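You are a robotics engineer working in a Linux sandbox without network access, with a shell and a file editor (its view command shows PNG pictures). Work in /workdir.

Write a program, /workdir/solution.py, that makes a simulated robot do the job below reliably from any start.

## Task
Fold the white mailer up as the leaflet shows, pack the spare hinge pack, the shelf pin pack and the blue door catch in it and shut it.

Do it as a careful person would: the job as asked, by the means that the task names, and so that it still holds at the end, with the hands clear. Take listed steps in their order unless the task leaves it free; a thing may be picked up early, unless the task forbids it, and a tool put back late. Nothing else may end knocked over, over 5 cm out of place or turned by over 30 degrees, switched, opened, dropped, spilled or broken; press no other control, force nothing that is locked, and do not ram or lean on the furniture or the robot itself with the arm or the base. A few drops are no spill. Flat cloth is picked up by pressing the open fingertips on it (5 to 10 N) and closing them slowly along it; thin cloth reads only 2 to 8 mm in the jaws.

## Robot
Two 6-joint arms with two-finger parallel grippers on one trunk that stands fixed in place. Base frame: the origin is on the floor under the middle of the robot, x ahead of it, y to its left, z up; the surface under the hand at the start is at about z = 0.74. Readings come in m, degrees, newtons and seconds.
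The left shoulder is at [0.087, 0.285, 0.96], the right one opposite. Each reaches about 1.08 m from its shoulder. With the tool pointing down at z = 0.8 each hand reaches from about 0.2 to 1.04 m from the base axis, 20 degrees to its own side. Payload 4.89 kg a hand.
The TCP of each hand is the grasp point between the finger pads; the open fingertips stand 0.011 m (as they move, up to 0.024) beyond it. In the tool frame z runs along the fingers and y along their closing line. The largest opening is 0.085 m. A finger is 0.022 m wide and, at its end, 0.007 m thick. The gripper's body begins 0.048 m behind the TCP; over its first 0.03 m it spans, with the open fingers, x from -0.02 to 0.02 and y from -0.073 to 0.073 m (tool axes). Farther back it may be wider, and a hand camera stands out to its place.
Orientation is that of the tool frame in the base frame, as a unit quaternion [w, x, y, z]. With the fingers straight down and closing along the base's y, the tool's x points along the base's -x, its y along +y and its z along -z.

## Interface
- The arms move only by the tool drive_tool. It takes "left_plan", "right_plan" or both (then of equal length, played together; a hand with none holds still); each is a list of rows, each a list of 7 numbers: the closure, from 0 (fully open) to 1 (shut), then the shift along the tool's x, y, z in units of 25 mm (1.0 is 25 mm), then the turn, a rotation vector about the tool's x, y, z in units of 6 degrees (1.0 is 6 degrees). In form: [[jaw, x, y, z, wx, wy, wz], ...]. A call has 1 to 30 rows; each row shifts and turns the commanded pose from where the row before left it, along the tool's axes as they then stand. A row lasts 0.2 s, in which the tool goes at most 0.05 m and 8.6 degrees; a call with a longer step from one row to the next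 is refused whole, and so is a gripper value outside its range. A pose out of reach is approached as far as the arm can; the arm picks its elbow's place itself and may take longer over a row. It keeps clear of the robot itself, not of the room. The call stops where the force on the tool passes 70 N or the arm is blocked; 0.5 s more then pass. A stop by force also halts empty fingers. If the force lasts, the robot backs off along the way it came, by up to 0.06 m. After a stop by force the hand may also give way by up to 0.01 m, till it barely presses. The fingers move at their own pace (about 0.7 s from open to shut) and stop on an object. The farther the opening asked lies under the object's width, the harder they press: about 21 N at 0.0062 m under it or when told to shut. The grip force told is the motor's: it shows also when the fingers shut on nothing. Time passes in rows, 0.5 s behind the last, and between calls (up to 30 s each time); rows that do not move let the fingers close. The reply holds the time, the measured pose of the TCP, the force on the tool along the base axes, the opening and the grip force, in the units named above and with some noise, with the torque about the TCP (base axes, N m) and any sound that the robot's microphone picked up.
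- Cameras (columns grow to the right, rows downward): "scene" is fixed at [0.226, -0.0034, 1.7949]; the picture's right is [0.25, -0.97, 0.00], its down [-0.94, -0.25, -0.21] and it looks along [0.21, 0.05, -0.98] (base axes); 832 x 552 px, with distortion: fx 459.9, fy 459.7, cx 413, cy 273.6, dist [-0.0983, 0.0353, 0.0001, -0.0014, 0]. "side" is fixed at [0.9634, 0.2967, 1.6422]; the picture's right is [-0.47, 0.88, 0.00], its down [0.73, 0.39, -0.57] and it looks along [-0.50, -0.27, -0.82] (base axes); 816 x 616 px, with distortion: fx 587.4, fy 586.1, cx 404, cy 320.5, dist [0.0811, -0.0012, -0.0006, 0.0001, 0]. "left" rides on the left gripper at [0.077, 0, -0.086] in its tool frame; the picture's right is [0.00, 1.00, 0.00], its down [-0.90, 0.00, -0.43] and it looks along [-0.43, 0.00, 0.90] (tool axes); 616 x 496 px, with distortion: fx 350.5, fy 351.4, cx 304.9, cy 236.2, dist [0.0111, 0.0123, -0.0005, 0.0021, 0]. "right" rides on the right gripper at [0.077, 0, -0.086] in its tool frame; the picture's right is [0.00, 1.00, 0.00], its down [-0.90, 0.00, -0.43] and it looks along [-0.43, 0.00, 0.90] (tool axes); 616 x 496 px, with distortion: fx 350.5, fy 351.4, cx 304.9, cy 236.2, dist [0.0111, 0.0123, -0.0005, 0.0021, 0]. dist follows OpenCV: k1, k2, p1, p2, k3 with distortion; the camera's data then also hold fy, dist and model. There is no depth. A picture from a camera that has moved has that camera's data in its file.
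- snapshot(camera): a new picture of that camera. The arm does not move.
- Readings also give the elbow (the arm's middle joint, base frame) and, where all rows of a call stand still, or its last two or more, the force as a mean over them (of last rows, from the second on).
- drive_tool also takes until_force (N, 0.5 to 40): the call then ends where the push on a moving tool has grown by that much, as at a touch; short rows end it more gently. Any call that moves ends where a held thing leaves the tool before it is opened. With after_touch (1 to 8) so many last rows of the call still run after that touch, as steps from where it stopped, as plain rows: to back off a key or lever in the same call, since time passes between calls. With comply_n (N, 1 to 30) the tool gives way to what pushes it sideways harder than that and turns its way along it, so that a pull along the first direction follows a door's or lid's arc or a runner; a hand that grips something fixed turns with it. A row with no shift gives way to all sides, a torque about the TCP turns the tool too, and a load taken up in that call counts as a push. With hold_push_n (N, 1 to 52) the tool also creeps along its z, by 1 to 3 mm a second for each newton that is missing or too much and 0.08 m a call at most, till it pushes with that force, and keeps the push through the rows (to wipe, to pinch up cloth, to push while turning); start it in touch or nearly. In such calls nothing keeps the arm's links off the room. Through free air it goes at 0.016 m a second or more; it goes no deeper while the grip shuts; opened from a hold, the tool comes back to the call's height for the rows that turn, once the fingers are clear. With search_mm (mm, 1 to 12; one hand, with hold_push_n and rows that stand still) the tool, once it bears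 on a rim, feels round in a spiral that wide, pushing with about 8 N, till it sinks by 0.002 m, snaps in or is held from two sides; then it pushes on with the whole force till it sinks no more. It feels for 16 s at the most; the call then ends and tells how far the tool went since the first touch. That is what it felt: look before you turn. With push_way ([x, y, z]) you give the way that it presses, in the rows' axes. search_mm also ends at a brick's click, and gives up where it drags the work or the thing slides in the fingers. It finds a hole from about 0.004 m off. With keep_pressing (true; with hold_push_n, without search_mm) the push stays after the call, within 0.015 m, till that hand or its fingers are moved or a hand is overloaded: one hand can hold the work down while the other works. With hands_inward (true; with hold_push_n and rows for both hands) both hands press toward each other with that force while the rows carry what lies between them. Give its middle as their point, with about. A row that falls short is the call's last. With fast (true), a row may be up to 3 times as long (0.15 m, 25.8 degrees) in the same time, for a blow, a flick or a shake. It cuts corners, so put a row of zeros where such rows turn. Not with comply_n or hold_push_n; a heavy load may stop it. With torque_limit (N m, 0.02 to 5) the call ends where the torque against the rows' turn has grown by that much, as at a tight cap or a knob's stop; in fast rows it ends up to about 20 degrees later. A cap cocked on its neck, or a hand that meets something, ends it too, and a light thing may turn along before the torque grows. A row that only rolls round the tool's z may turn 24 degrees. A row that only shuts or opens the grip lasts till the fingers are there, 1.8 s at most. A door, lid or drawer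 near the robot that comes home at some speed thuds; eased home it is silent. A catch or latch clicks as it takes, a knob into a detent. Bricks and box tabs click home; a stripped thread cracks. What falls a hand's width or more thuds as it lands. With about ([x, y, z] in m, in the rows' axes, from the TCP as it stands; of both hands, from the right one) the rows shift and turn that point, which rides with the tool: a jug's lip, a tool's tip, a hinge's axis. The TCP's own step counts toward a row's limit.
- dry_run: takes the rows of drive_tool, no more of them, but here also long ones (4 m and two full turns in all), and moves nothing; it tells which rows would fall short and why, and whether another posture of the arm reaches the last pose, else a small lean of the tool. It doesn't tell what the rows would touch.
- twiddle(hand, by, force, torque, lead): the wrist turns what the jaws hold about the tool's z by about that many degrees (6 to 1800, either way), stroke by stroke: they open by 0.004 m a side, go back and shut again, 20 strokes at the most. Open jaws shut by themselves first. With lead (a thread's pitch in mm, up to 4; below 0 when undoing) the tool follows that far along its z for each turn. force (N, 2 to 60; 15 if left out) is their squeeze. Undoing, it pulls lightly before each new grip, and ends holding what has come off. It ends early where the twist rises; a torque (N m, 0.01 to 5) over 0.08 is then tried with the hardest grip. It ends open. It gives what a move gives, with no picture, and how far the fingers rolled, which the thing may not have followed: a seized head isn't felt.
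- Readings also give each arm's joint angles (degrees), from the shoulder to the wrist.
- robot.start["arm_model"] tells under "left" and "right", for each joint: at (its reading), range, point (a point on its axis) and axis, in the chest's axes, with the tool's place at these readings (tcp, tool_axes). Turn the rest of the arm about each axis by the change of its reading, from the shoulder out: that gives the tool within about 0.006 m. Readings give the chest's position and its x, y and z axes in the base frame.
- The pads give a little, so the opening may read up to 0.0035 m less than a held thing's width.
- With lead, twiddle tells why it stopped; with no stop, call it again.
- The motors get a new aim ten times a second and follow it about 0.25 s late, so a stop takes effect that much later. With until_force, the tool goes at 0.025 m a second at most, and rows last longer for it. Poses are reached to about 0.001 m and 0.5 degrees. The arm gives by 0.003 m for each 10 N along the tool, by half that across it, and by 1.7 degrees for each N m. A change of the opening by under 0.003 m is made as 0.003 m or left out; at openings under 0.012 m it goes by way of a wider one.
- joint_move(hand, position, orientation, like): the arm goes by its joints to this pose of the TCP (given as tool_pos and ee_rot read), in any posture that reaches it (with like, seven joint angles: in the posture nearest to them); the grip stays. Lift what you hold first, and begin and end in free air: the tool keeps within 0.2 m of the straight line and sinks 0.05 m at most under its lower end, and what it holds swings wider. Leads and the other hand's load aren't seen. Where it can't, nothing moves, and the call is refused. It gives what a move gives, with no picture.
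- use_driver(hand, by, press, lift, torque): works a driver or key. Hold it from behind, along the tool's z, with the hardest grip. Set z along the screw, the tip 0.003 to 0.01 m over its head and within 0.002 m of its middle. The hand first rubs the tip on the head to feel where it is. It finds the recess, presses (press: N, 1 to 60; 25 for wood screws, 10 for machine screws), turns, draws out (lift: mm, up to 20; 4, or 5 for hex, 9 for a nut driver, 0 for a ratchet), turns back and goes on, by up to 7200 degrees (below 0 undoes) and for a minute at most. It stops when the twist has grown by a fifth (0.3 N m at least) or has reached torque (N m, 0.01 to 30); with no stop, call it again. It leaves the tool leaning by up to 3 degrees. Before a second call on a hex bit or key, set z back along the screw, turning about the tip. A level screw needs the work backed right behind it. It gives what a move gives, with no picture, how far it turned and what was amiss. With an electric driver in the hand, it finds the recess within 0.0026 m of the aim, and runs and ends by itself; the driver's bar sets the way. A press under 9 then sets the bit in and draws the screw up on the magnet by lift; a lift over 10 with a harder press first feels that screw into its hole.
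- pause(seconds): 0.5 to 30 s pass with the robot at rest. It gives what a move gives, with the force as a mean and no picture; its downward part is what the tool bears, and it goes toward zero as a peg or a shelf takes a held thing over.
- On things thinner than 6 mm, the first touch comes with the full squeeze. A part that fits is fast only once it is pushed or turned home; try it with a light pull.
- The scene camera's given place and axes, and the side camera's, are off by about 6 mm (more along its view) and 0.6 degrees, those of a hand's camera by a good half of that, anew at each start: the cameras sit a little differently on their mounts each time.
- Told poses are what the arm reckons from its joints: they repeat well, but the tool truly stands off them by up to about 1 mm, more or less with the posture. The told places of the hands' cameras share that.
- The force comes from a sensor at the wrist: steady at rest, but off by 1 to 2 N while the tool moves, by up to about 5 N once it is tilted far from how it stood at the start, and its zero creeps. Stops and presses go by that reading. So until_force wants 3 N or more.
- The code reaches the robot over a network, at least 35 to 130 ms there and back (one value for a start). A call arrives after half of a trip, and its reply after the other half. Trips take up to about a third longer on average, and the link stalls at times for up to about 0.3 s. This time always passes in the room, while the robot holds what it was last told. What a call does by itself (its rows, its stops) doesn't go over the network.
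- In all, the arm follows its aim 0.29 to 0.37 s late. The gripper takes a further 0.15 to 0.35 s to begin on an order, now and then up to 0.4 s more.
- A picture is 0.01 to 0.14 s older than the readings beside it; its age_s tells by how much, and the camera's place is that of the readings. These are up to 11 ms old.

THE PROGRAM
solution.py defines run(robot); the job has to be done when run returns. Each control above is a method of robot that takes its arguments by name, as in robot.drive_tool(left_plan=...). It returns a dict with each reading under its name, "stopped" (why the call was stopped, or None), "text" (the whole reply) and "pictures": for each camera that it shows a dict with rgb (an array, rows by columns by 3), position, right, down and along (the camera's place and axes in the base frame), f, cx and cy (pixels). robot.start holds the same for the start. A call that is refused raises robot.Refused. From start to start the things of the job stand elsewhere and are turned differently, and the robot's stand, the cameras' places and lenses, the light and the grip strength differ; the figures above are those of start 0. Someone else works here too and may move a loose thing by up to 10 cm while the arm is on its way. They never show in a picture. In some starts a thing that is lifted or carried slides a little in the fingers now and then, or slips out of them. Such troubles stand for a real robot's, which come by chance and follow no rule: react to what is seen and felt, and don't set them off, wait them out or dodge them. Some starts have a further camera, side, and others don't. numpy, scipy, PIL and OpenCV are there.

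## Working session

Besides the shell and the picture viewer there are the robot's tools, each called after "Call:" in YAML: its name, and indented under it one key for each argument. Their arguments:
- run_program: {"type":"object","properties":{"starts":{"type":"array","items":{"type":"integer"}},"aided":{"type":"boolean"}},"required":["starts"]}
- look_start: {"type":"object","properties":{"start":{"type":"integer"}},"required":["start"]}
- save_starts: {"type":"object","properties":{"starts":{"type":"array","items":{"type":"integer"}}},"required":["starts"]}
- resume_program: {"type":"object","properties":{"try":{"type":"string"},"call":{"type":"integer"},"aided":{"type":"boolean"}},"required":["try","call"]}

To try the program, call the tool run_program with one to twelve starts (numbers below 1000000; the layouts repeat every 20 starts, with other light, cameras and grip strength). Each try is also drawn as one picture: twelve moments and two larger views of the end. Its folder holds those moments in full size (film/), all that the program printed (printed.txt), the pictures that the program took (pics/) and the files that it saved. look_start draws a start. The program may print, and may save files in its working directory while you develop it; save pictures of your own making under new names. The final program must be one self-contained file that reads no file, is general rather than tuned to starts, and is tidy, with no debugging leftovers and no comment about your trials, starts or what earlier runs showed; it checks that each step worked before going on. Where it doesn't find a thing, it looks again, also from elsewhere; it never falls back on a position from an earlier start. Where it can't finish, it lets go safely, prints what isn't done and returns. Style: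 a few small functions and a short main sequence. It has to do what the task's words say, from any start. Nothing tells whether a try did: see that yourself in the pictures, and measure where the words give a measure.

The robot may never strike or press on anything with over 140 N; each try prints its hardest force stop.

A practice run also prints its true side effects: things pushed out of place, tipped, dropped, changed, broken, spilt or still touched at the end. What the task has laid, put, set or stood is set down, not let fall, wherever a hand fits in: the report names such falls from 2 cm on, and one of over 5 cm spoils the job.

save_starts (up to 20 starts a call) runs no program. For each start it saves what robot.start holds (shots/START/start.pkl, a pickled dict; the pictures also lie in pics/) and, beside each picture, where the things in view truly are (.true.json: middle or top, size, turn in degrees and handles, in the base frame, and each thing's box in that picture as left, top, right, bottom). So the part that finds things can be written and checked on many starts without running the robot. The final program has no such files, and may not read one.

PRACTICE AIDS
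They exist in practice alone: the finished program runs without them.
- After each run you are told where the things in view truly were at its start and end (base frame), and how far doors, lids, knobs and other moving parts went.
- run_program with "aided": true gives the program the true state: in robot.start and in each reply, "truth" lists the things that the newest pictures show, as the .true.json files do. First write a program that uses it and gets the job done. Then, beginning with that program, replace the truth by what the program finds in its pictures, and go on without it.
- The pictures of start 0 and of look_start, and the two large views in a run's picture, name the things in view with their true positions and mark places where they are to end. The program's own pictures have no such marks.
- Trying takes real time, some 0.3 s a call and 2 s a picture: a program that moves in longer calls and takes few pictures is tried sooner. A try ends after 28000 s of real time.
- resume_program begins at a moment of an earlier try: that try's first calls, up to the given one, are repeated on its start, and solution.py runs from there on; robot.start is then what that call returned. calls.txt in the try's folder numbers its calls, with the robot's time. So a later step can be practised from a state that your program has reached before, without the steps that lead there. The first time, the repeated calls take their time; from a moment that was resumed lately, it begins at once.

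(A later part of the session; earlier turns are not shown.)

View /workdir/pics/leaf.png

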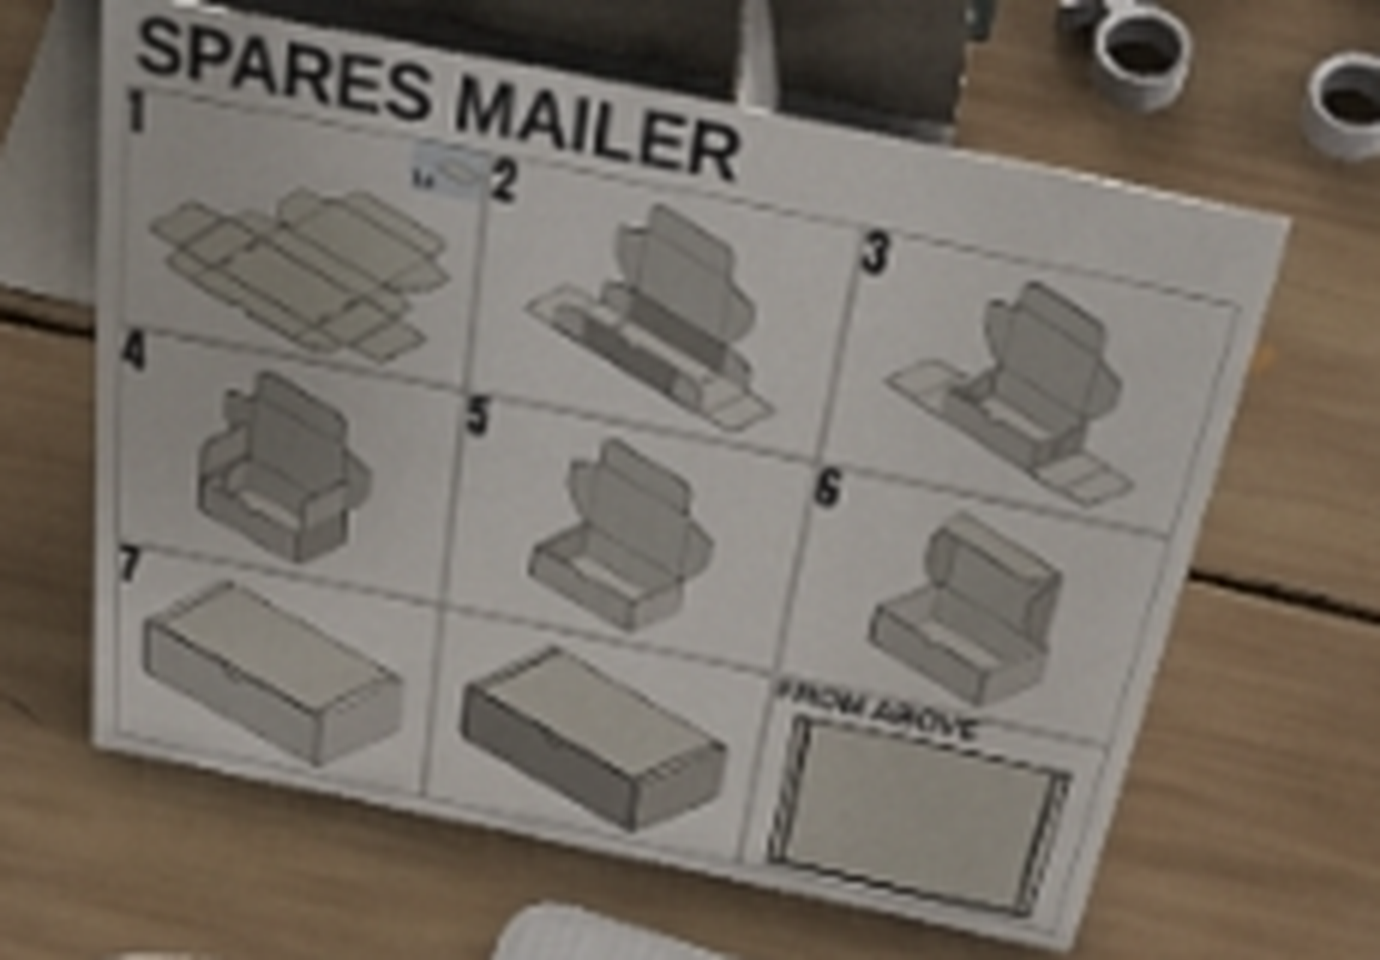

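View /workdir/pics/m0.png

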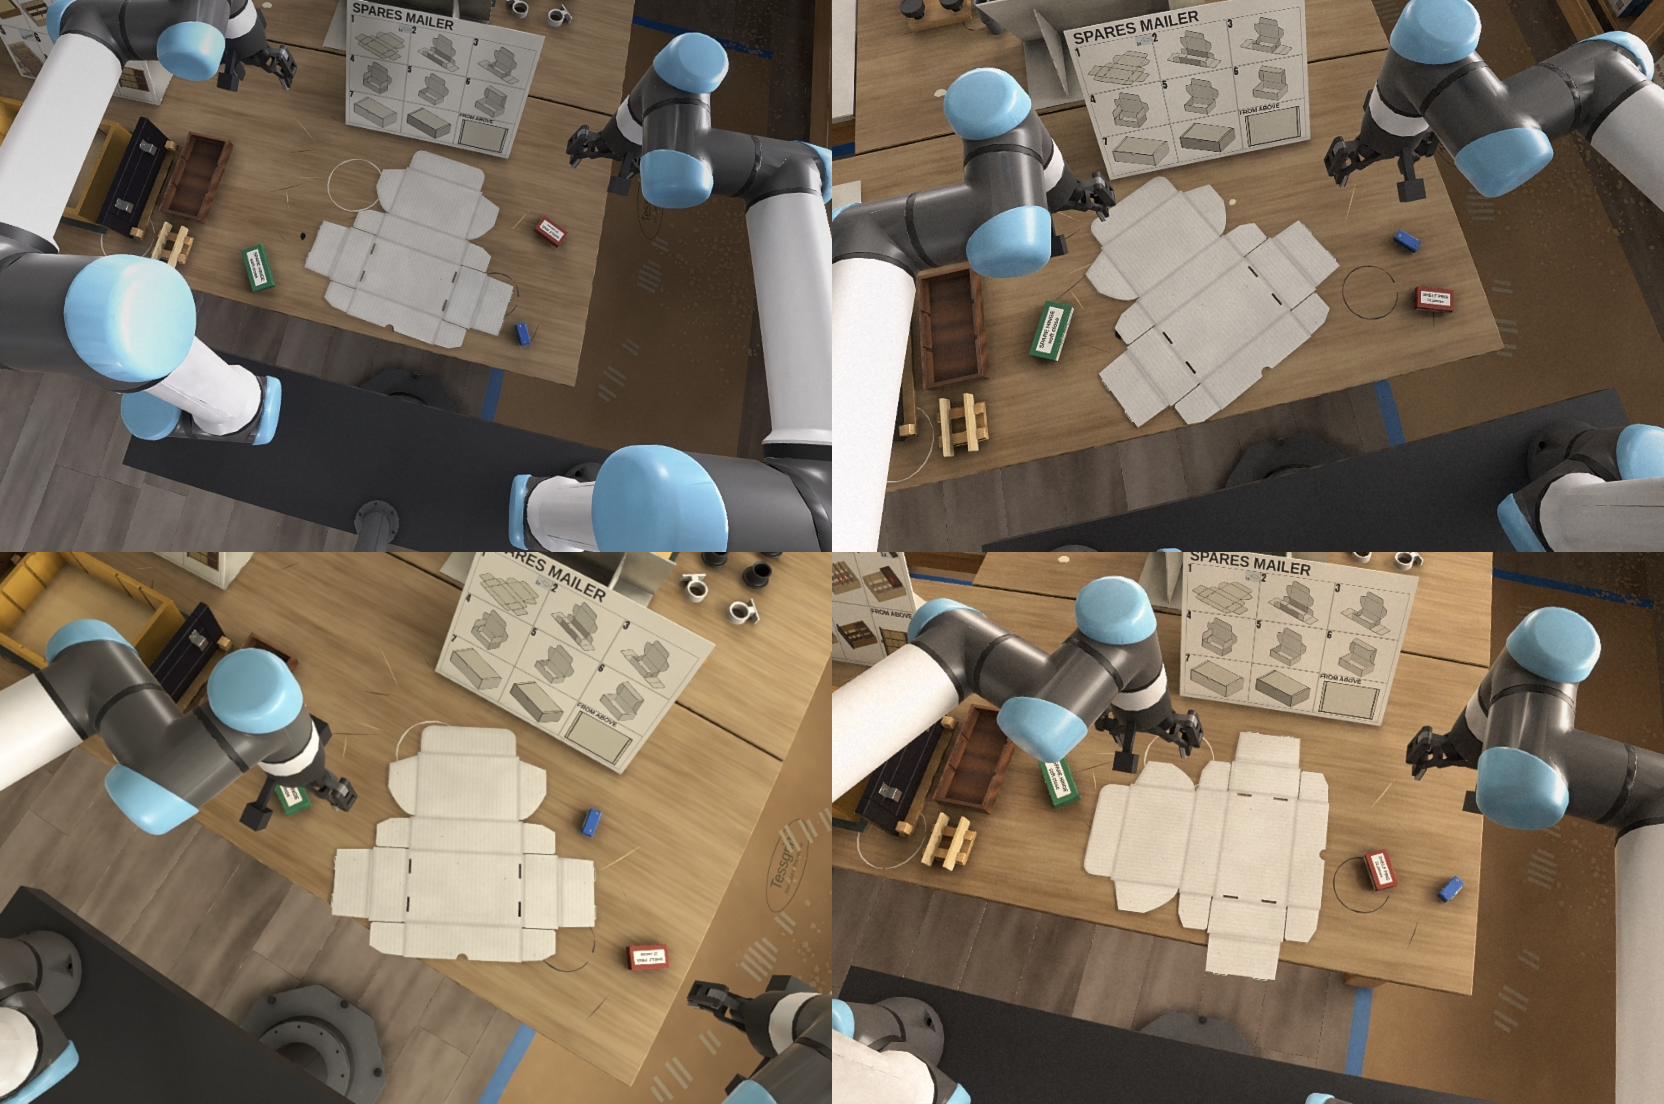

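View /workdir/pics/m4.png

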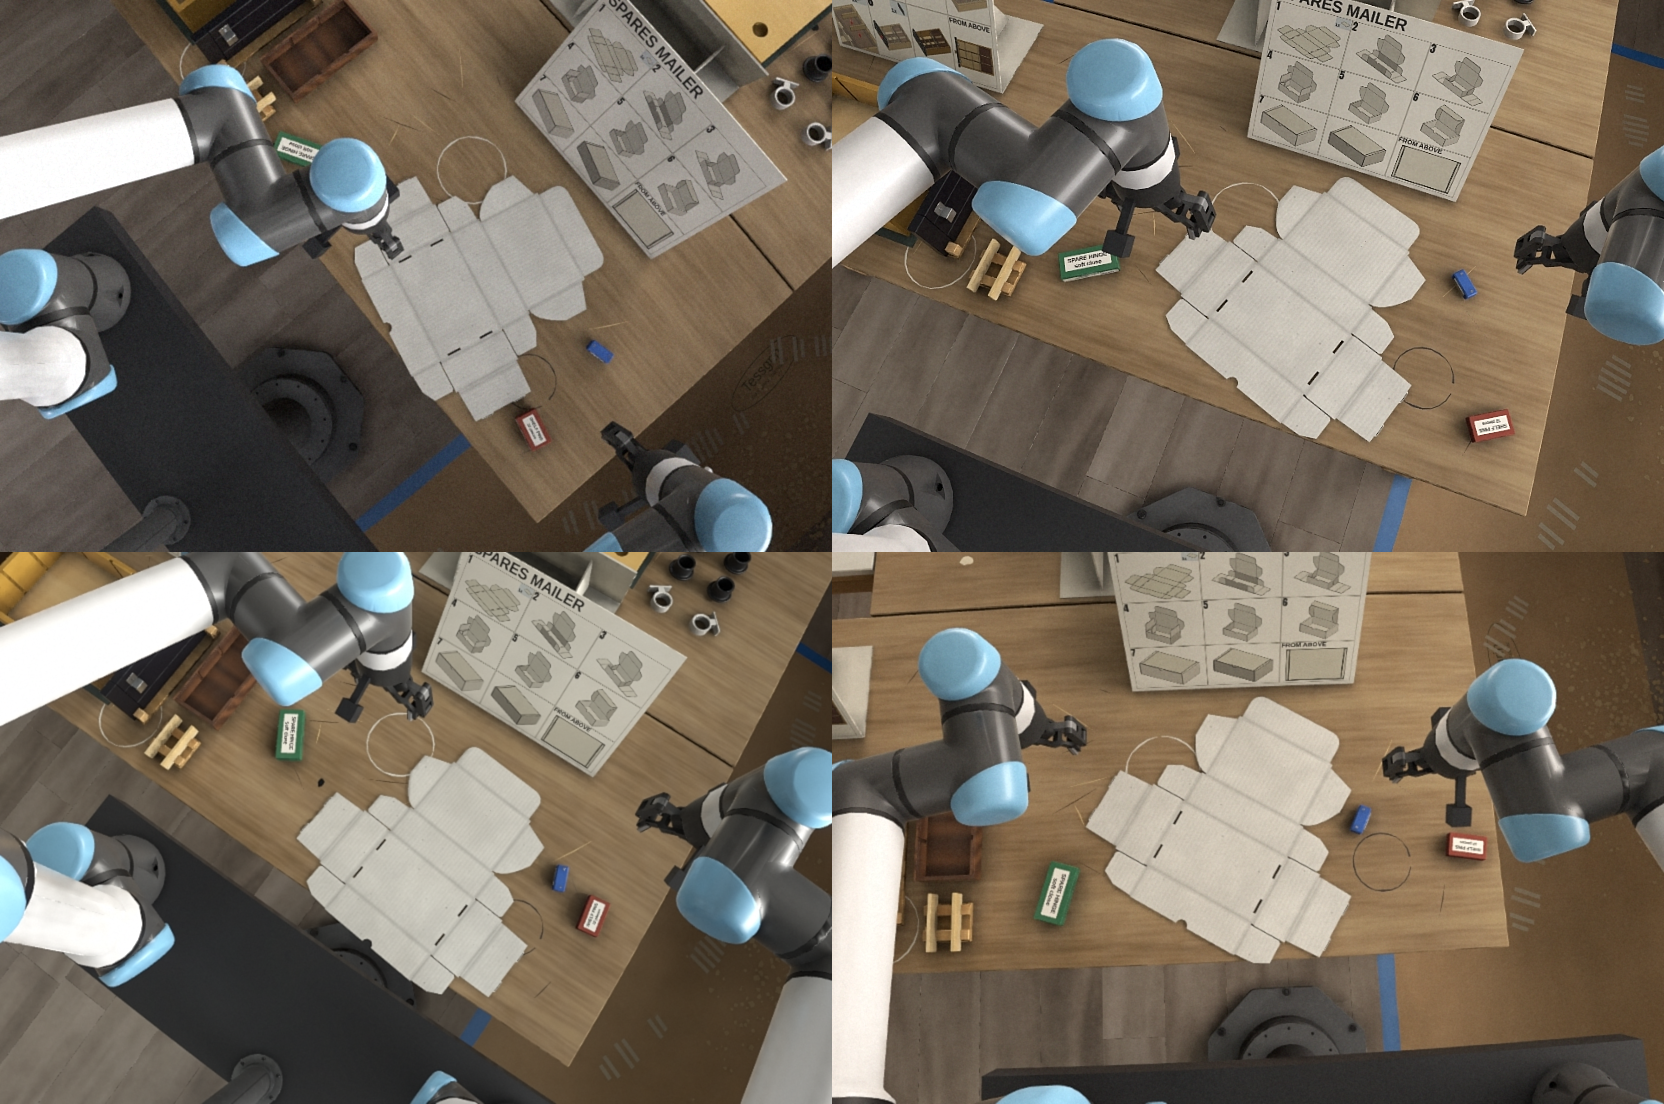

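View /workdir/pics/m8.png

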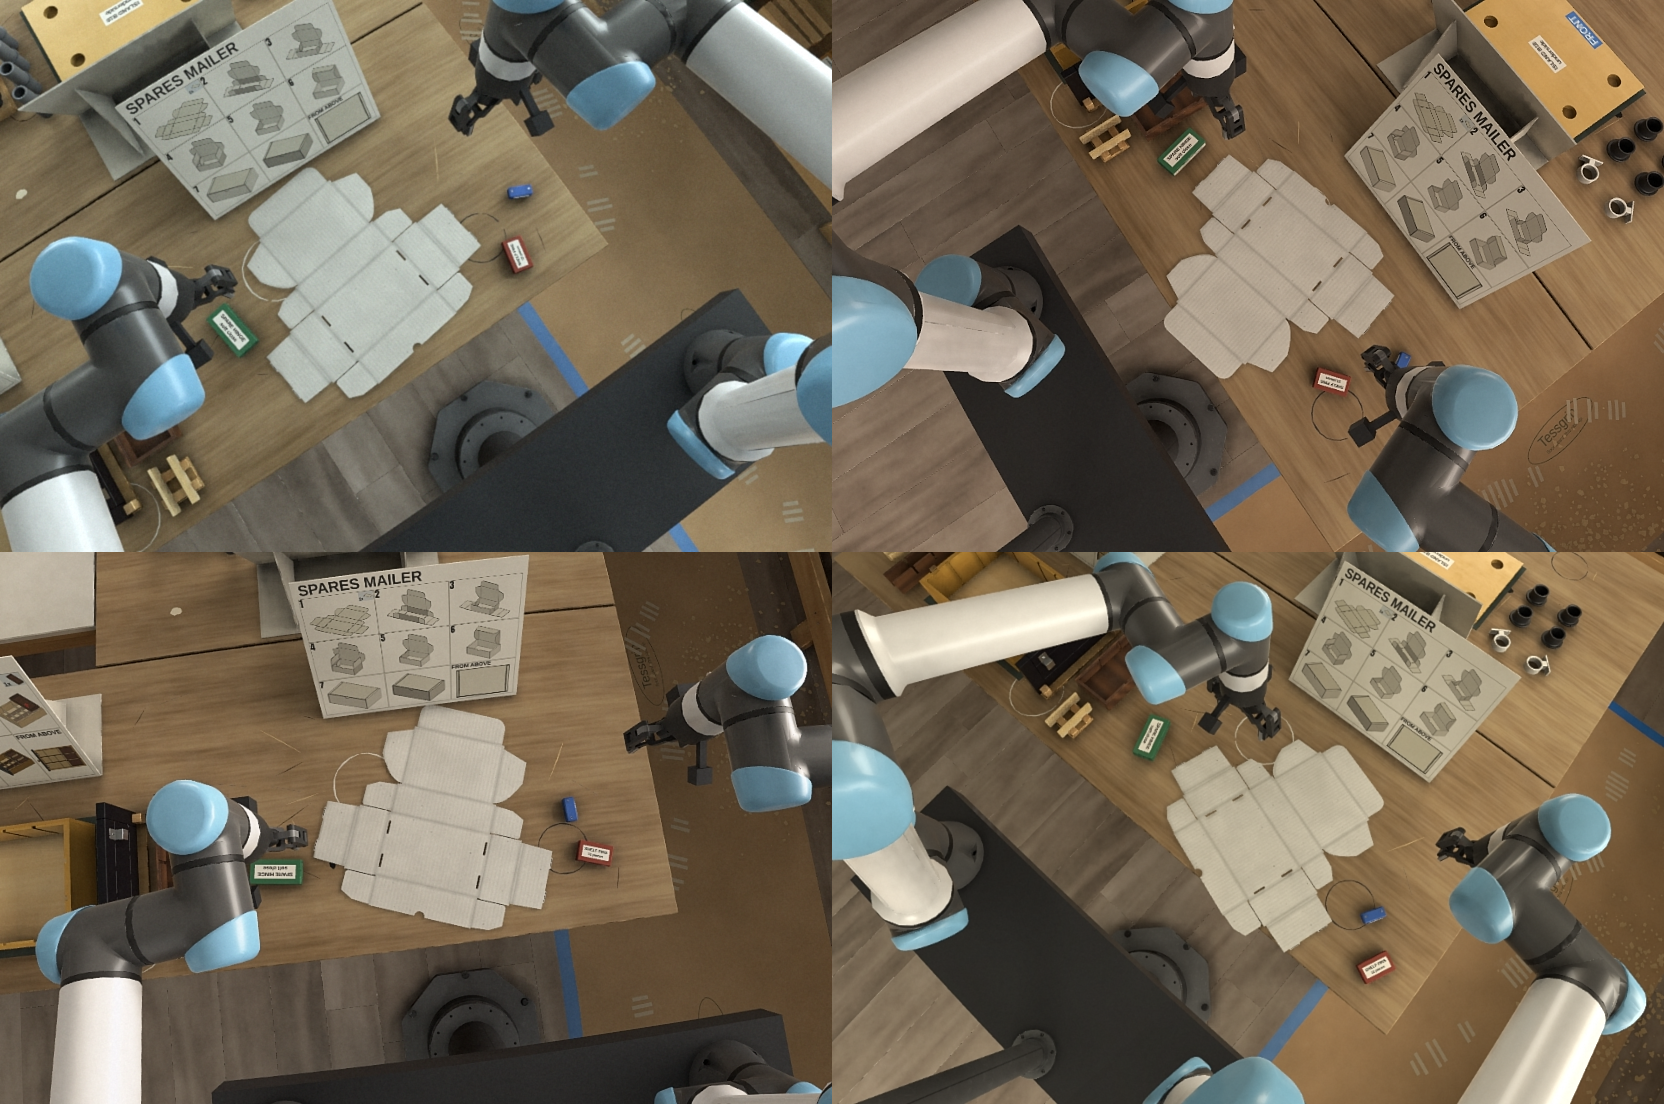

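View /workdir/pics/m12.png

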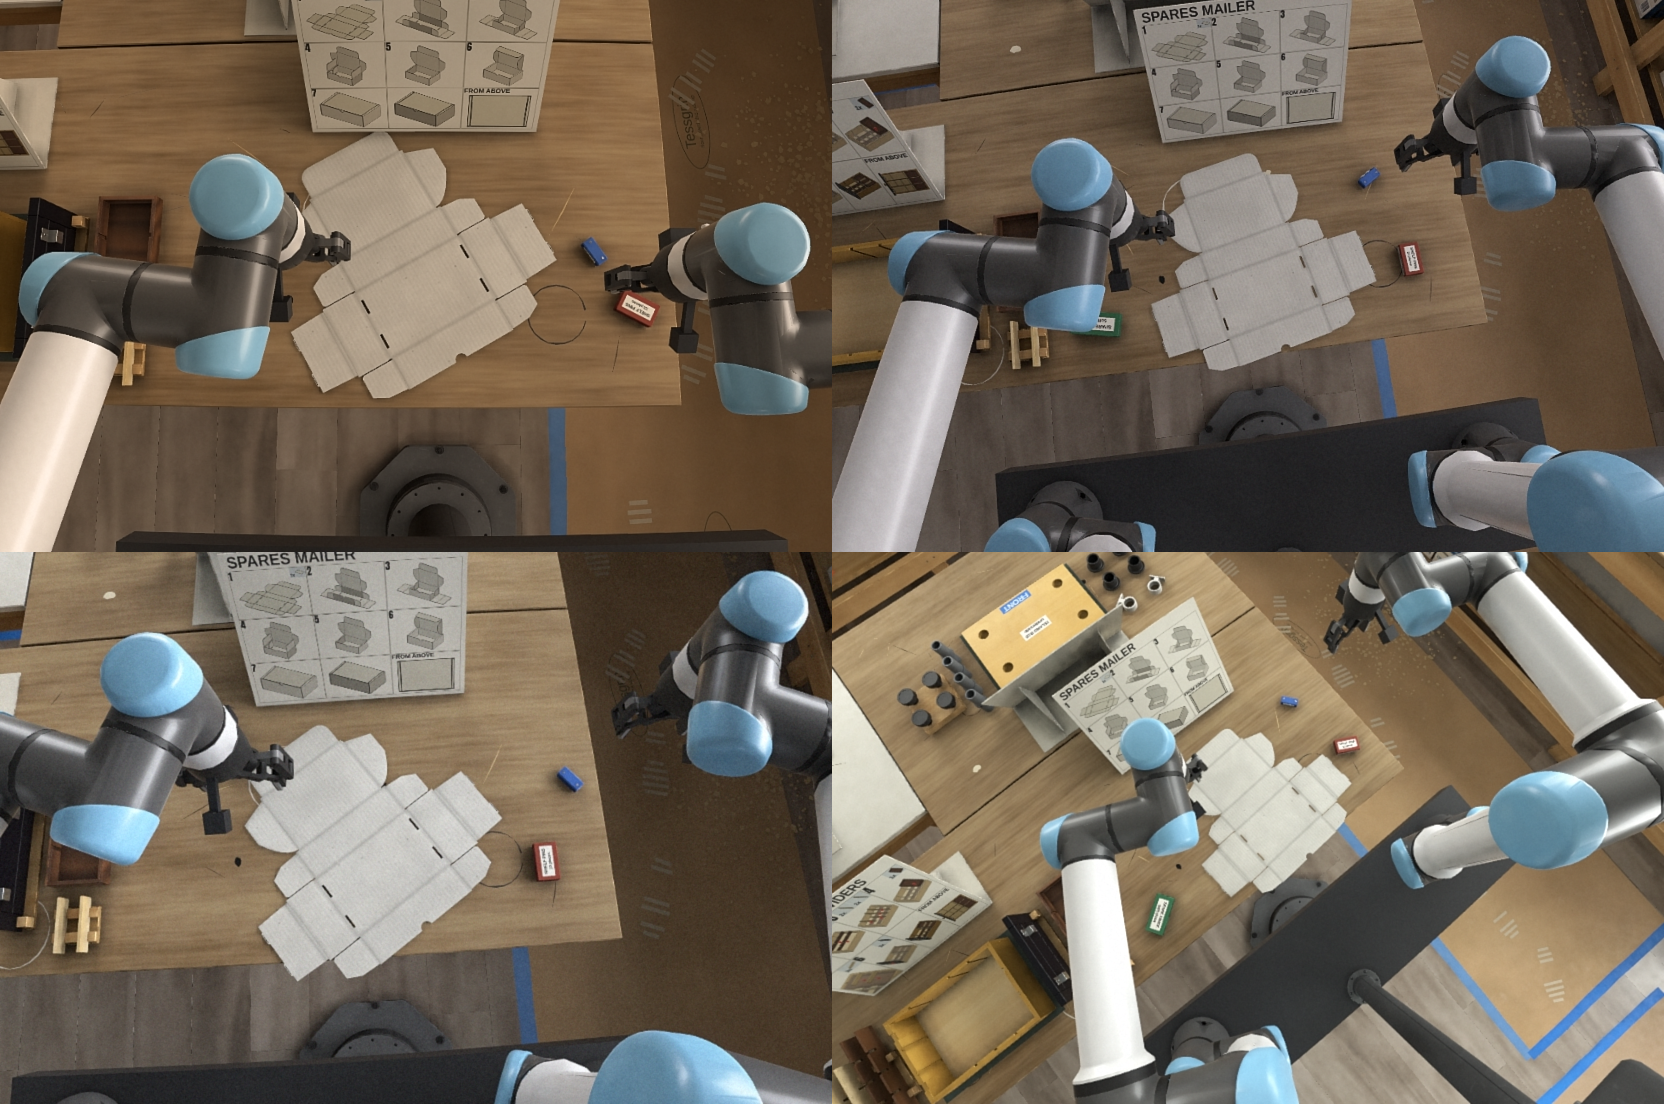

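View /workdir/pics/m16.png

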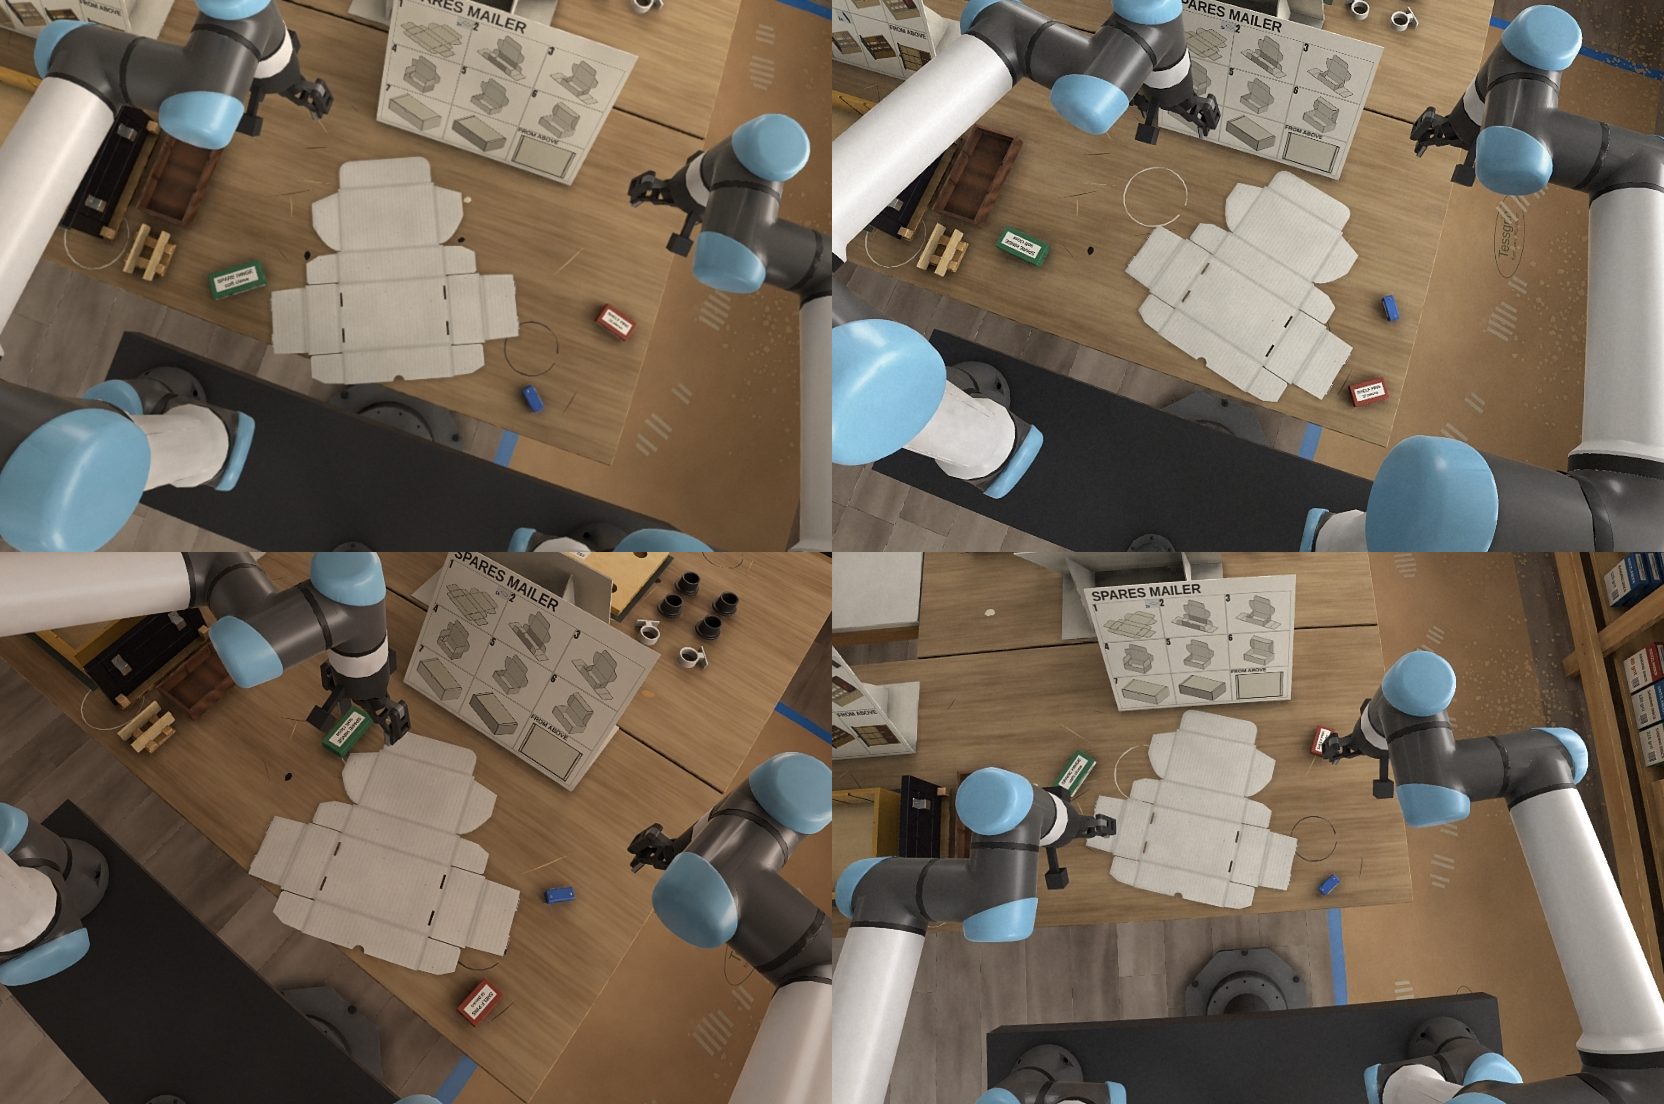

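```bash
cd /workdir; python3 - <<'E'
import json,glob,pickle,numpy as np
from collections import defaultdict
acc=defaultdict(lambda: defaultdict(list))
for s in range(20):
    T={}
    for f in glob.glob(f'shots/{s}/pics/*.true.json'):
        for t in json.load(open(f))['things']: T[t['name']]=t
    m=T['white mailer']; c=np.array(m['centre'])
    # refine yaw
    a=np.array(T['white mailer right inner wall']['handles'][0])-np.array(T['white mailer left inner wall']['handles'][0]) if 'white mailer right inner wall' in T and 'white mailer left inner wall' in T else None
    yaw=np.arctan2(a[1],a[0]) if a is not None else np.radians(m['yaw'])
    R=np.array([[np.cos(yaw),-np.sin(yaw),0],[np.sin(yaw),np.cos(yaw),0],[0,0,1]])
    print(s,m['yaw'],np.degrees(yaw).round(2),len(T))
    for n,t in T.items():
        if n.startswith('white mailer'):
            for k in ('centre','pivot','top'):
                if k in t: acc[n][k].append(R.T@(np.array(t[k])-c))
            if 'handles' in t: acc[n]['h'].append(R.T@(np.array(t['handles'][0])-c))
            if 'axis' in t: acc[n]['axis'].append(R.T@(np.array(t['axis'])))
            if 'shut_open' in t: acc[n]['so'].append(np.array(t['shut_open'])/1000)
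            if 'now' in t: acc[n]['now'].append(np.array([t['now']])/1000)
for n in sorted(acc):
    print(n,{k:((np.mean(v,0)*1000).round(1).tolist(),len(v)) for k,v in acc[n].items()})
E
cat > /workdir/dev.py <<'E'
import numpy as np, cv2, json, glob, pickle
def project(cam,P):
    P=np.asarray(P,float)-np.asarray(cam['position'])
    x=P@np.asarray(cam['right']); y=P@np.asarray(cam['down']); z=P@np.asarray(cam['along'])
    x=x/z;y=y/z
    k1,k2,p1,p2,k3=cam['dist']
    r2=x*x+y*y; g=1+k1*r2+k2*r2*r2+k3*r2**3
    xd=x*g+2*p1*x*y+p2*(r2+2*x*x); yd=y*g+p1*(r2+2*y*y)+2*p2*x*y
    return np.stack([cam['f']*xd+cam['cx'],cam['fy']*yd+cam['cy']],-1)
def truth(s):
    T={}
    for f in glob.glob(f'/workdir/shots/{s}/pics/*.true.json'):
        for t in json.load(open(f))['things']: T[t['name']]=t
    return T
def start(s): return pickle.load(open(f'/workdir/shots/{s}/start.pkl','rb'))
E
python3 - <<'E'
from dev import *
s=2
d=start(s);T=truth(s);m=T['white mailer'];c=np.array(m['centre']);yaw=np.radians(m['yaw'])
R=np.array([[np.cos(yaw),-np.sin(yaw),0],[np.sin(yaw),np.cos(yaw),0],[0,0,1]])
u,v=np.meshgrid(np.arange(-0.27,0.27,0.0004),np.arange(0.33,-0.15,-0.0004))
P=np.stack([u,v,0*u+0.0015],-1)@R.T+c
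px=project(d['pictures']['scene'],P).astype(np.float32)
im=cv2.remap(d['pictures']['scene']['rgb'],px[...,0],px[...,1],cv2.INTER_CUBIC)
cv2.imwrite('pics/ortho.png',im[...,::-1])
E
```

```text
0 -96.0 -95.56 16
1 -64.0 -64.0 16
2 -62.0 -61.62 16
3 4.0 4.0 16
4 -102.0 -101.91 16
5 -110.0 -109.6 16
6 -95.0 -95.0 16
7 -121.0 -121.43 16
8 -82.0 -81.59 16
9 104.0 103.68 16
10 -110.0 -109.88 16
11 -108.0 -108.0 16
12 -60.0 -60.45 16
13 -77.0 -77.22 16
14 -55.0 -54.98 16
15 -86.0 -86.0 16
16 -66.0 -66.0 16
17 -105.0 -105.0 16
18 -69.0 -69.46 16
19 -106.0 -106.37 16
white mailer {'centre': ([0.0, 0.0, 0.0], 20)}
white mailer back wall {'centre': ([-0.0, 98.1, 0.0], 15), 'pivot': ([-0.0, 66.5, 0.0], 15), 'axis': ([1001.5, -1.7, 0.0], 15), 'so': ([90.0, 0.0], 15), 'now': ([0.0], 15)}
white mailer front wall {'centre': ([0.4, -97.7, 0.0], 6), 'pivot': ([0.4, -66.3, 0.0], 6), 'axis': ([-1000.5, 1.2, 0.0], 6), 'so': ([90.0, 0.0], 6), 'now': ([0.0], 6)}
white mailer inside {'top': ([0.0, 4.0, 2.0], 20)}
white mailer left back ear {'centre': ([-134.8, 96.7, 0.0], 20), 'pivot': ([-104.9, 98.7, 0.0], 20), 'h': ([-159.5, 92.9, 0.1], 20), 'axis': ([1.5, 1001.2, 0.0], 20), 'so': ([90.0, 0.0], 20), 'now': ([0.0], 20)}
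white mailer left front ear {'centre': ([-134.6, -96.9, 0.0], 9), 'pivot': ([-104.6, -98.9, 0.0], 9), 'h': ([-159.3, -92.9, 0.0], 9), 'axis': ([1.4, 1000.2, 0.0], 9), 'so': ([90.0, 0.0], 9), 'now': ([0.0], 9)}
white mailer left inner wall {'centre': ([-209.1, 0.2, 0.1], 17), 'pivot': ([-178.1, 0.1, 0.1], 17), 'h': ([-232.4, -0.0, 0.1], 17), 'axis': ([1.3, 1000.9, 0.0], 17), 'so': ([90.0, 0.0], 17), 'now': ([0.0], 17)}
white mailer left lid wing {'centre': ([-120.5, 196.0, 0.0], 16), 'pivot': ([-96.8, 192.8, 0.0], 16), 'h': ([-142.9, 210.5, 0.0], 16), 'axis': ([1.4, 1001.3, 0.0], 16), 'so': ([90.0, 0.0], 16), 'now': ([0.0], 16)}
white mailer left outer wall {'centre': ([-140.0, -0.0, 0.1], 17), 'pivot': ([-108.4, -0.1, 0.0], 17), 'axis': ([1.1, 1000.7, 0.0], 17), 'so': ([90.0, 0.0], 17), 'now': ([0.0], 17)}
white mailer left wall top {'centre': ([-174.9, 0.1, 0.1], 18), 'pivot': ([-171.3, -0.0, 0.1], 18), 'axis': ([1.1, 1001.0, 0.0], 18), 'so': ([90.0, 0.0], 18), 'now': ([0.0], 18)}
white mailer lid {'centre': ([0.0, 194.4, 0.0], 13), 'pivot': ([0.0, 129.4, 0.0], 13), 'axis': ([1001.0, -1.7, 0.0], 13), 'so': ([90.0, 0.0], 13), 'now': ([0.0], 13)}
white mailer right back ear {'centre': ([134.9, 96.8, 0.0], 14), 'pivot': ([105.1, 98.7, 0.0], 14), 'h': ([159.6, 92.6, 0.0], 14), 'axis': ([-1.3, -1001.4, 0.0], 14), 'so': ([90.0, 0.0], 14), 'now': ([0.0], 14)}
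white mailer right front ear {'centre': ([134.6, -97.0, 0.3], 4), 'pivot': ([104.7, -99.2, 0.3], 4), 'h': ([159.2, -92.9, 0.3], 4), 'axis': ([-0.7, -999.3, 0.0], 4), 'so': ([90.0, 0.0], 4), 'now': ([0.0], 4)}
white mailer right inner wall {'centre': ([209.0, -0.1, 0.1], 16), 'pivot': ([178.0, -0.1, 0.1], 16), 'h': ([232.3, -0.1, 0.1], 16), 'axis': ([-1.6, -1000.8, 0.0], 16), 'so': ([90.0, 0.0], 16), 'now': ([0.0], 16)}
white mailer right lid wing {'centre': ([120.7, 196.0, 0.0], 15), 'pivot': ([97.1, 192.7, 0.0], 15), 'h': ([143.1, 210.3, 0.0], 15), 'axis': ([-1.5, -1001.4, 0.0], 15), 'so': ([90.0, 0.0], 15), 'now': ([0.0], 15)}
white mailer right outer wall {'centre': ([140.0, -0.1, 0.1], 10), 'pivot': ([108.3, 0.0, 0.0], 10), 'axis': ([-1.6, -1001.8, 0.0], 10), 'so': ([90.0, 0.0], 10), 'now': ([0.0], 10)}
white mailer right wall top {'centre': ([174.8, -0.1, 0.1], 13), 'pivot': ([171.2, -0.1, 0.1], 13), 'axis': ([-1.7, -1001.1, 0.0], 13), 'so': ([90.0, 0.0], 13), 'now': ([0.0], 13)}
white mailer tuck flap {'centre': ([0.3, 287.4, 0.0], 8), 'pivot': ([0.2, 259.1, 0.0], 8), 'h': ([0.2, 307.2, 0.0], 8), 'axis': ([1002.5, -2.0, 0.0], 8), 'so': ([90.0, 0.0], 8), 'now': ([0.0], 8)}
```

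View /workdir/pics/ortho.png

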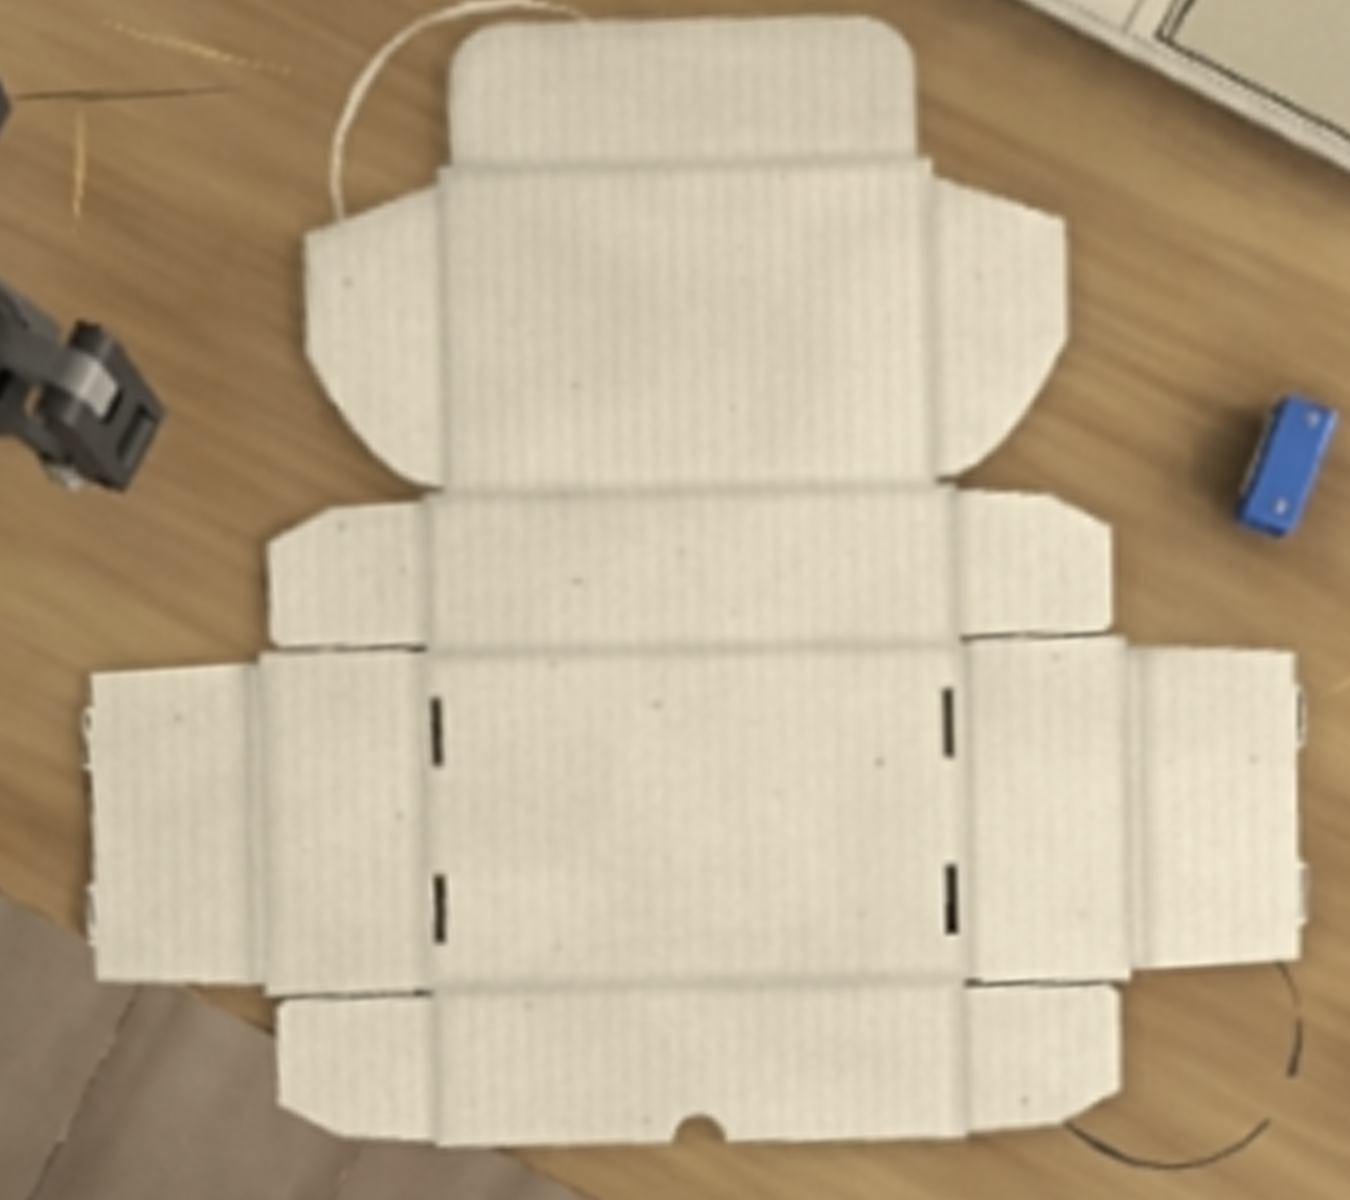

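```bash
cd /workdir
cat > lib.py <<'E'
import numpy as np, cv2
from scipy.spatial.transform import Rotation as Rot
DOWN=np.array([[-1.,0,0],[0,1,0],[0,0,-1]])
def rot(axis,deg):
    a=np.asarray(axis,float); return Rot.from_rotvec(a/np.linalg.norm(a)*np.radians(deg)).as_matrix()
def quat2R(q): return Rot.from_quat([q[1],q[2],q[3],q[0]]).as_matrix()
def R2quat(R):
    q=Rot.from_matrix(R).as_quat(); return [float(q[3]),float(q[0]),float(q[1]),float(q[2])]
def axes(z,y):
    z=np.asarray(z,float); z=z/np.linalg.norm(z); y=np.asarray(y,float); y=y-z*(y@z); y/=np.linalg.norm(y)
    return np.stack([np.cross(y,z),y,z],1)
class Bot:
    def __init__(s,robot):
        s.r=robot; s.last=robot.start; s.cmd={}; s.jaw={}; s.n=0
        for h in ('left','right'):
            s.cmd[h]=s.pose(h); s.jaw[h]=float(np.clip(1-s.last[h+'_gripper_width']/0.085,0,1))
    def pose(s,h): return np.array(s.last[h+'_tool_pos']),quat2R(s.last[h+'_ee_rot'])
    def force(s,h): return np.array(s.last[h+'_contact_force'])
    def rows(s,h,poses,jaws):
        p,R=s.cmd[h]; out=[]
        for (q,Q),j in zip(poses,jaws):
            out.append([float(j)]+list(map(float,R.T@(q-p)/0.025))+list(map(float,np.degrees(Rot.from_matrix(R.T@Q).as_rotvec())/6)))
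            p,R=q,Q
        return out
    def go(s,step=0.04,astep=8,tag='',**kw):
        ways={h:kw.pop(h) for h in ('left','right') if h in kw}
        ways={h:(w if isinstance(w,list) else [w]) for h,w in ways.items()}
        K=max(len(w) for w in ways.values())
        cur={h:(s.cmd[h][0],s.cmd[h][1],s.jaw[h]) for h in ways}; seq={h:[] for h in ways}
        for k in range(K):
            nxt={}
            n=1
            for h,w in ways.items():
                t=w[min(k,len(w)-1)]
                p=cur[h][0] if t[0] is None else np.asarray(t[0],float); R=cur[h][1] if t[1] is None else t[1]; j=t[2] if len(t)>2 else cur[h][2]
                nxt[h]=(p,R,j)
                n=max(n,int(np.ceil(np.linalg.norm(p-cur[h][0])/step-1e-6)),int(np.ceil(np.degrees(Rot.from_matrix(cur[h][1].T@R).magnitude())/astep-1e-6)))
            for h in ways:
                p0,R0,j0=cur[h]; p,R,j=nxt[h]; w=Rot.from_matrix(R0.T@R).as_rotvec()
                for i in range(1,n+1):
                    seq[h].append((p0+(p-p0)*i/n,R0@Rot.from_rotvec(w*i/n).as_matrix(),j0+(j-j0)*i/n))
            cur=nxt
        N=len(next(iter(seq.values())))
        for a in range(0,N,30):
            args={h+'_plan':s.rows(h,[(p,R) for p,R,j in q[a:a+30]],[j for p,R,j in q[a:a+30]]) for h,q in seq.items()}
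            s.last=s.r.drive_tool(**args,**kw); s.n+=1
            for h,q in seq.items():
                p,R,j=q[a:a+30][-1]; s.jaw[h]=j
                m=s.pose(h)
                print(f"[{s.n}] {tag} {h} t={s.last['clock']:.1f} err={((m[0]-p)*1000).round(1)} ang={np.degrees(Rot.from_matrix(m[1].T@R).magnitude()):.1f} F={s.force(h).round(1)} w={s.last[h+'_gripper_width']*1000:.1f} stop={s.last['stopped']}")
                s.cmd[h]=m if (s.last['stopped'] or 'hold_push_n' in kw) else (p,R)
            if s.last['stopped']: break
        return s.last
    def snap(s,cam):
        s.last=s.r.snapshot(camera=cam); s.n+=1
        return s.last['pictures'][cam]
    def truth(s): return {t['name']:t for t in s.last.get('truth',[])}
E
cat > solution.py <<'E'
import sys,os
print(os.getcwd(), os.listdir('.'))
sys.path.insert(0,'/workdir')
from lib import *
def run(robot):
    b=Bot(robot)
    print(type(robot.start['truth']), str(robot.start['truth'])[:300])
    R=rot([0,1,0],-30)@DOWN
    r=b.go(left=([0.74,0.11,0.97],R,1.0))
    print(r['text']); print(r.keys(), list(r['pictures']))
    b.snap('left')
    # view right gripper with left camera
    b.go(left=([0.55,0.15,1.0],DOWN,0.0))
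    RL=axes([0,-1,0],[0,0,1])
    for Rl in (axes([0,-1,-0.0],[1,0,0]),axes([0,-1,0],[-1,0,0])):
        print(Rl)
    Rl=rot([1,0,0],-64.5)@rot([0,0,1],-90)@DOWN
    print(Rl)
    r=b.go(left=([0.55,0.02,0.98],Rl,0.0),right=([0.55,-0.12,0.98],rot([0,0,1],90)@DOWN,0.0))
    print(r['text'])
    b.snap('left')
    b.go(right=(None,None,0.5)); b.snap('left')
    b.go(right=(None,None,1.0)); b.snap('left')
    b.go(right=(None,DOWN,1.0)); b.snap('left')
    print(b.last['text'])
    print(robot.dry_run(left_plan=[[0,0,0,40,0,0,0]])['text'])
E
```

```text
(no output)
```

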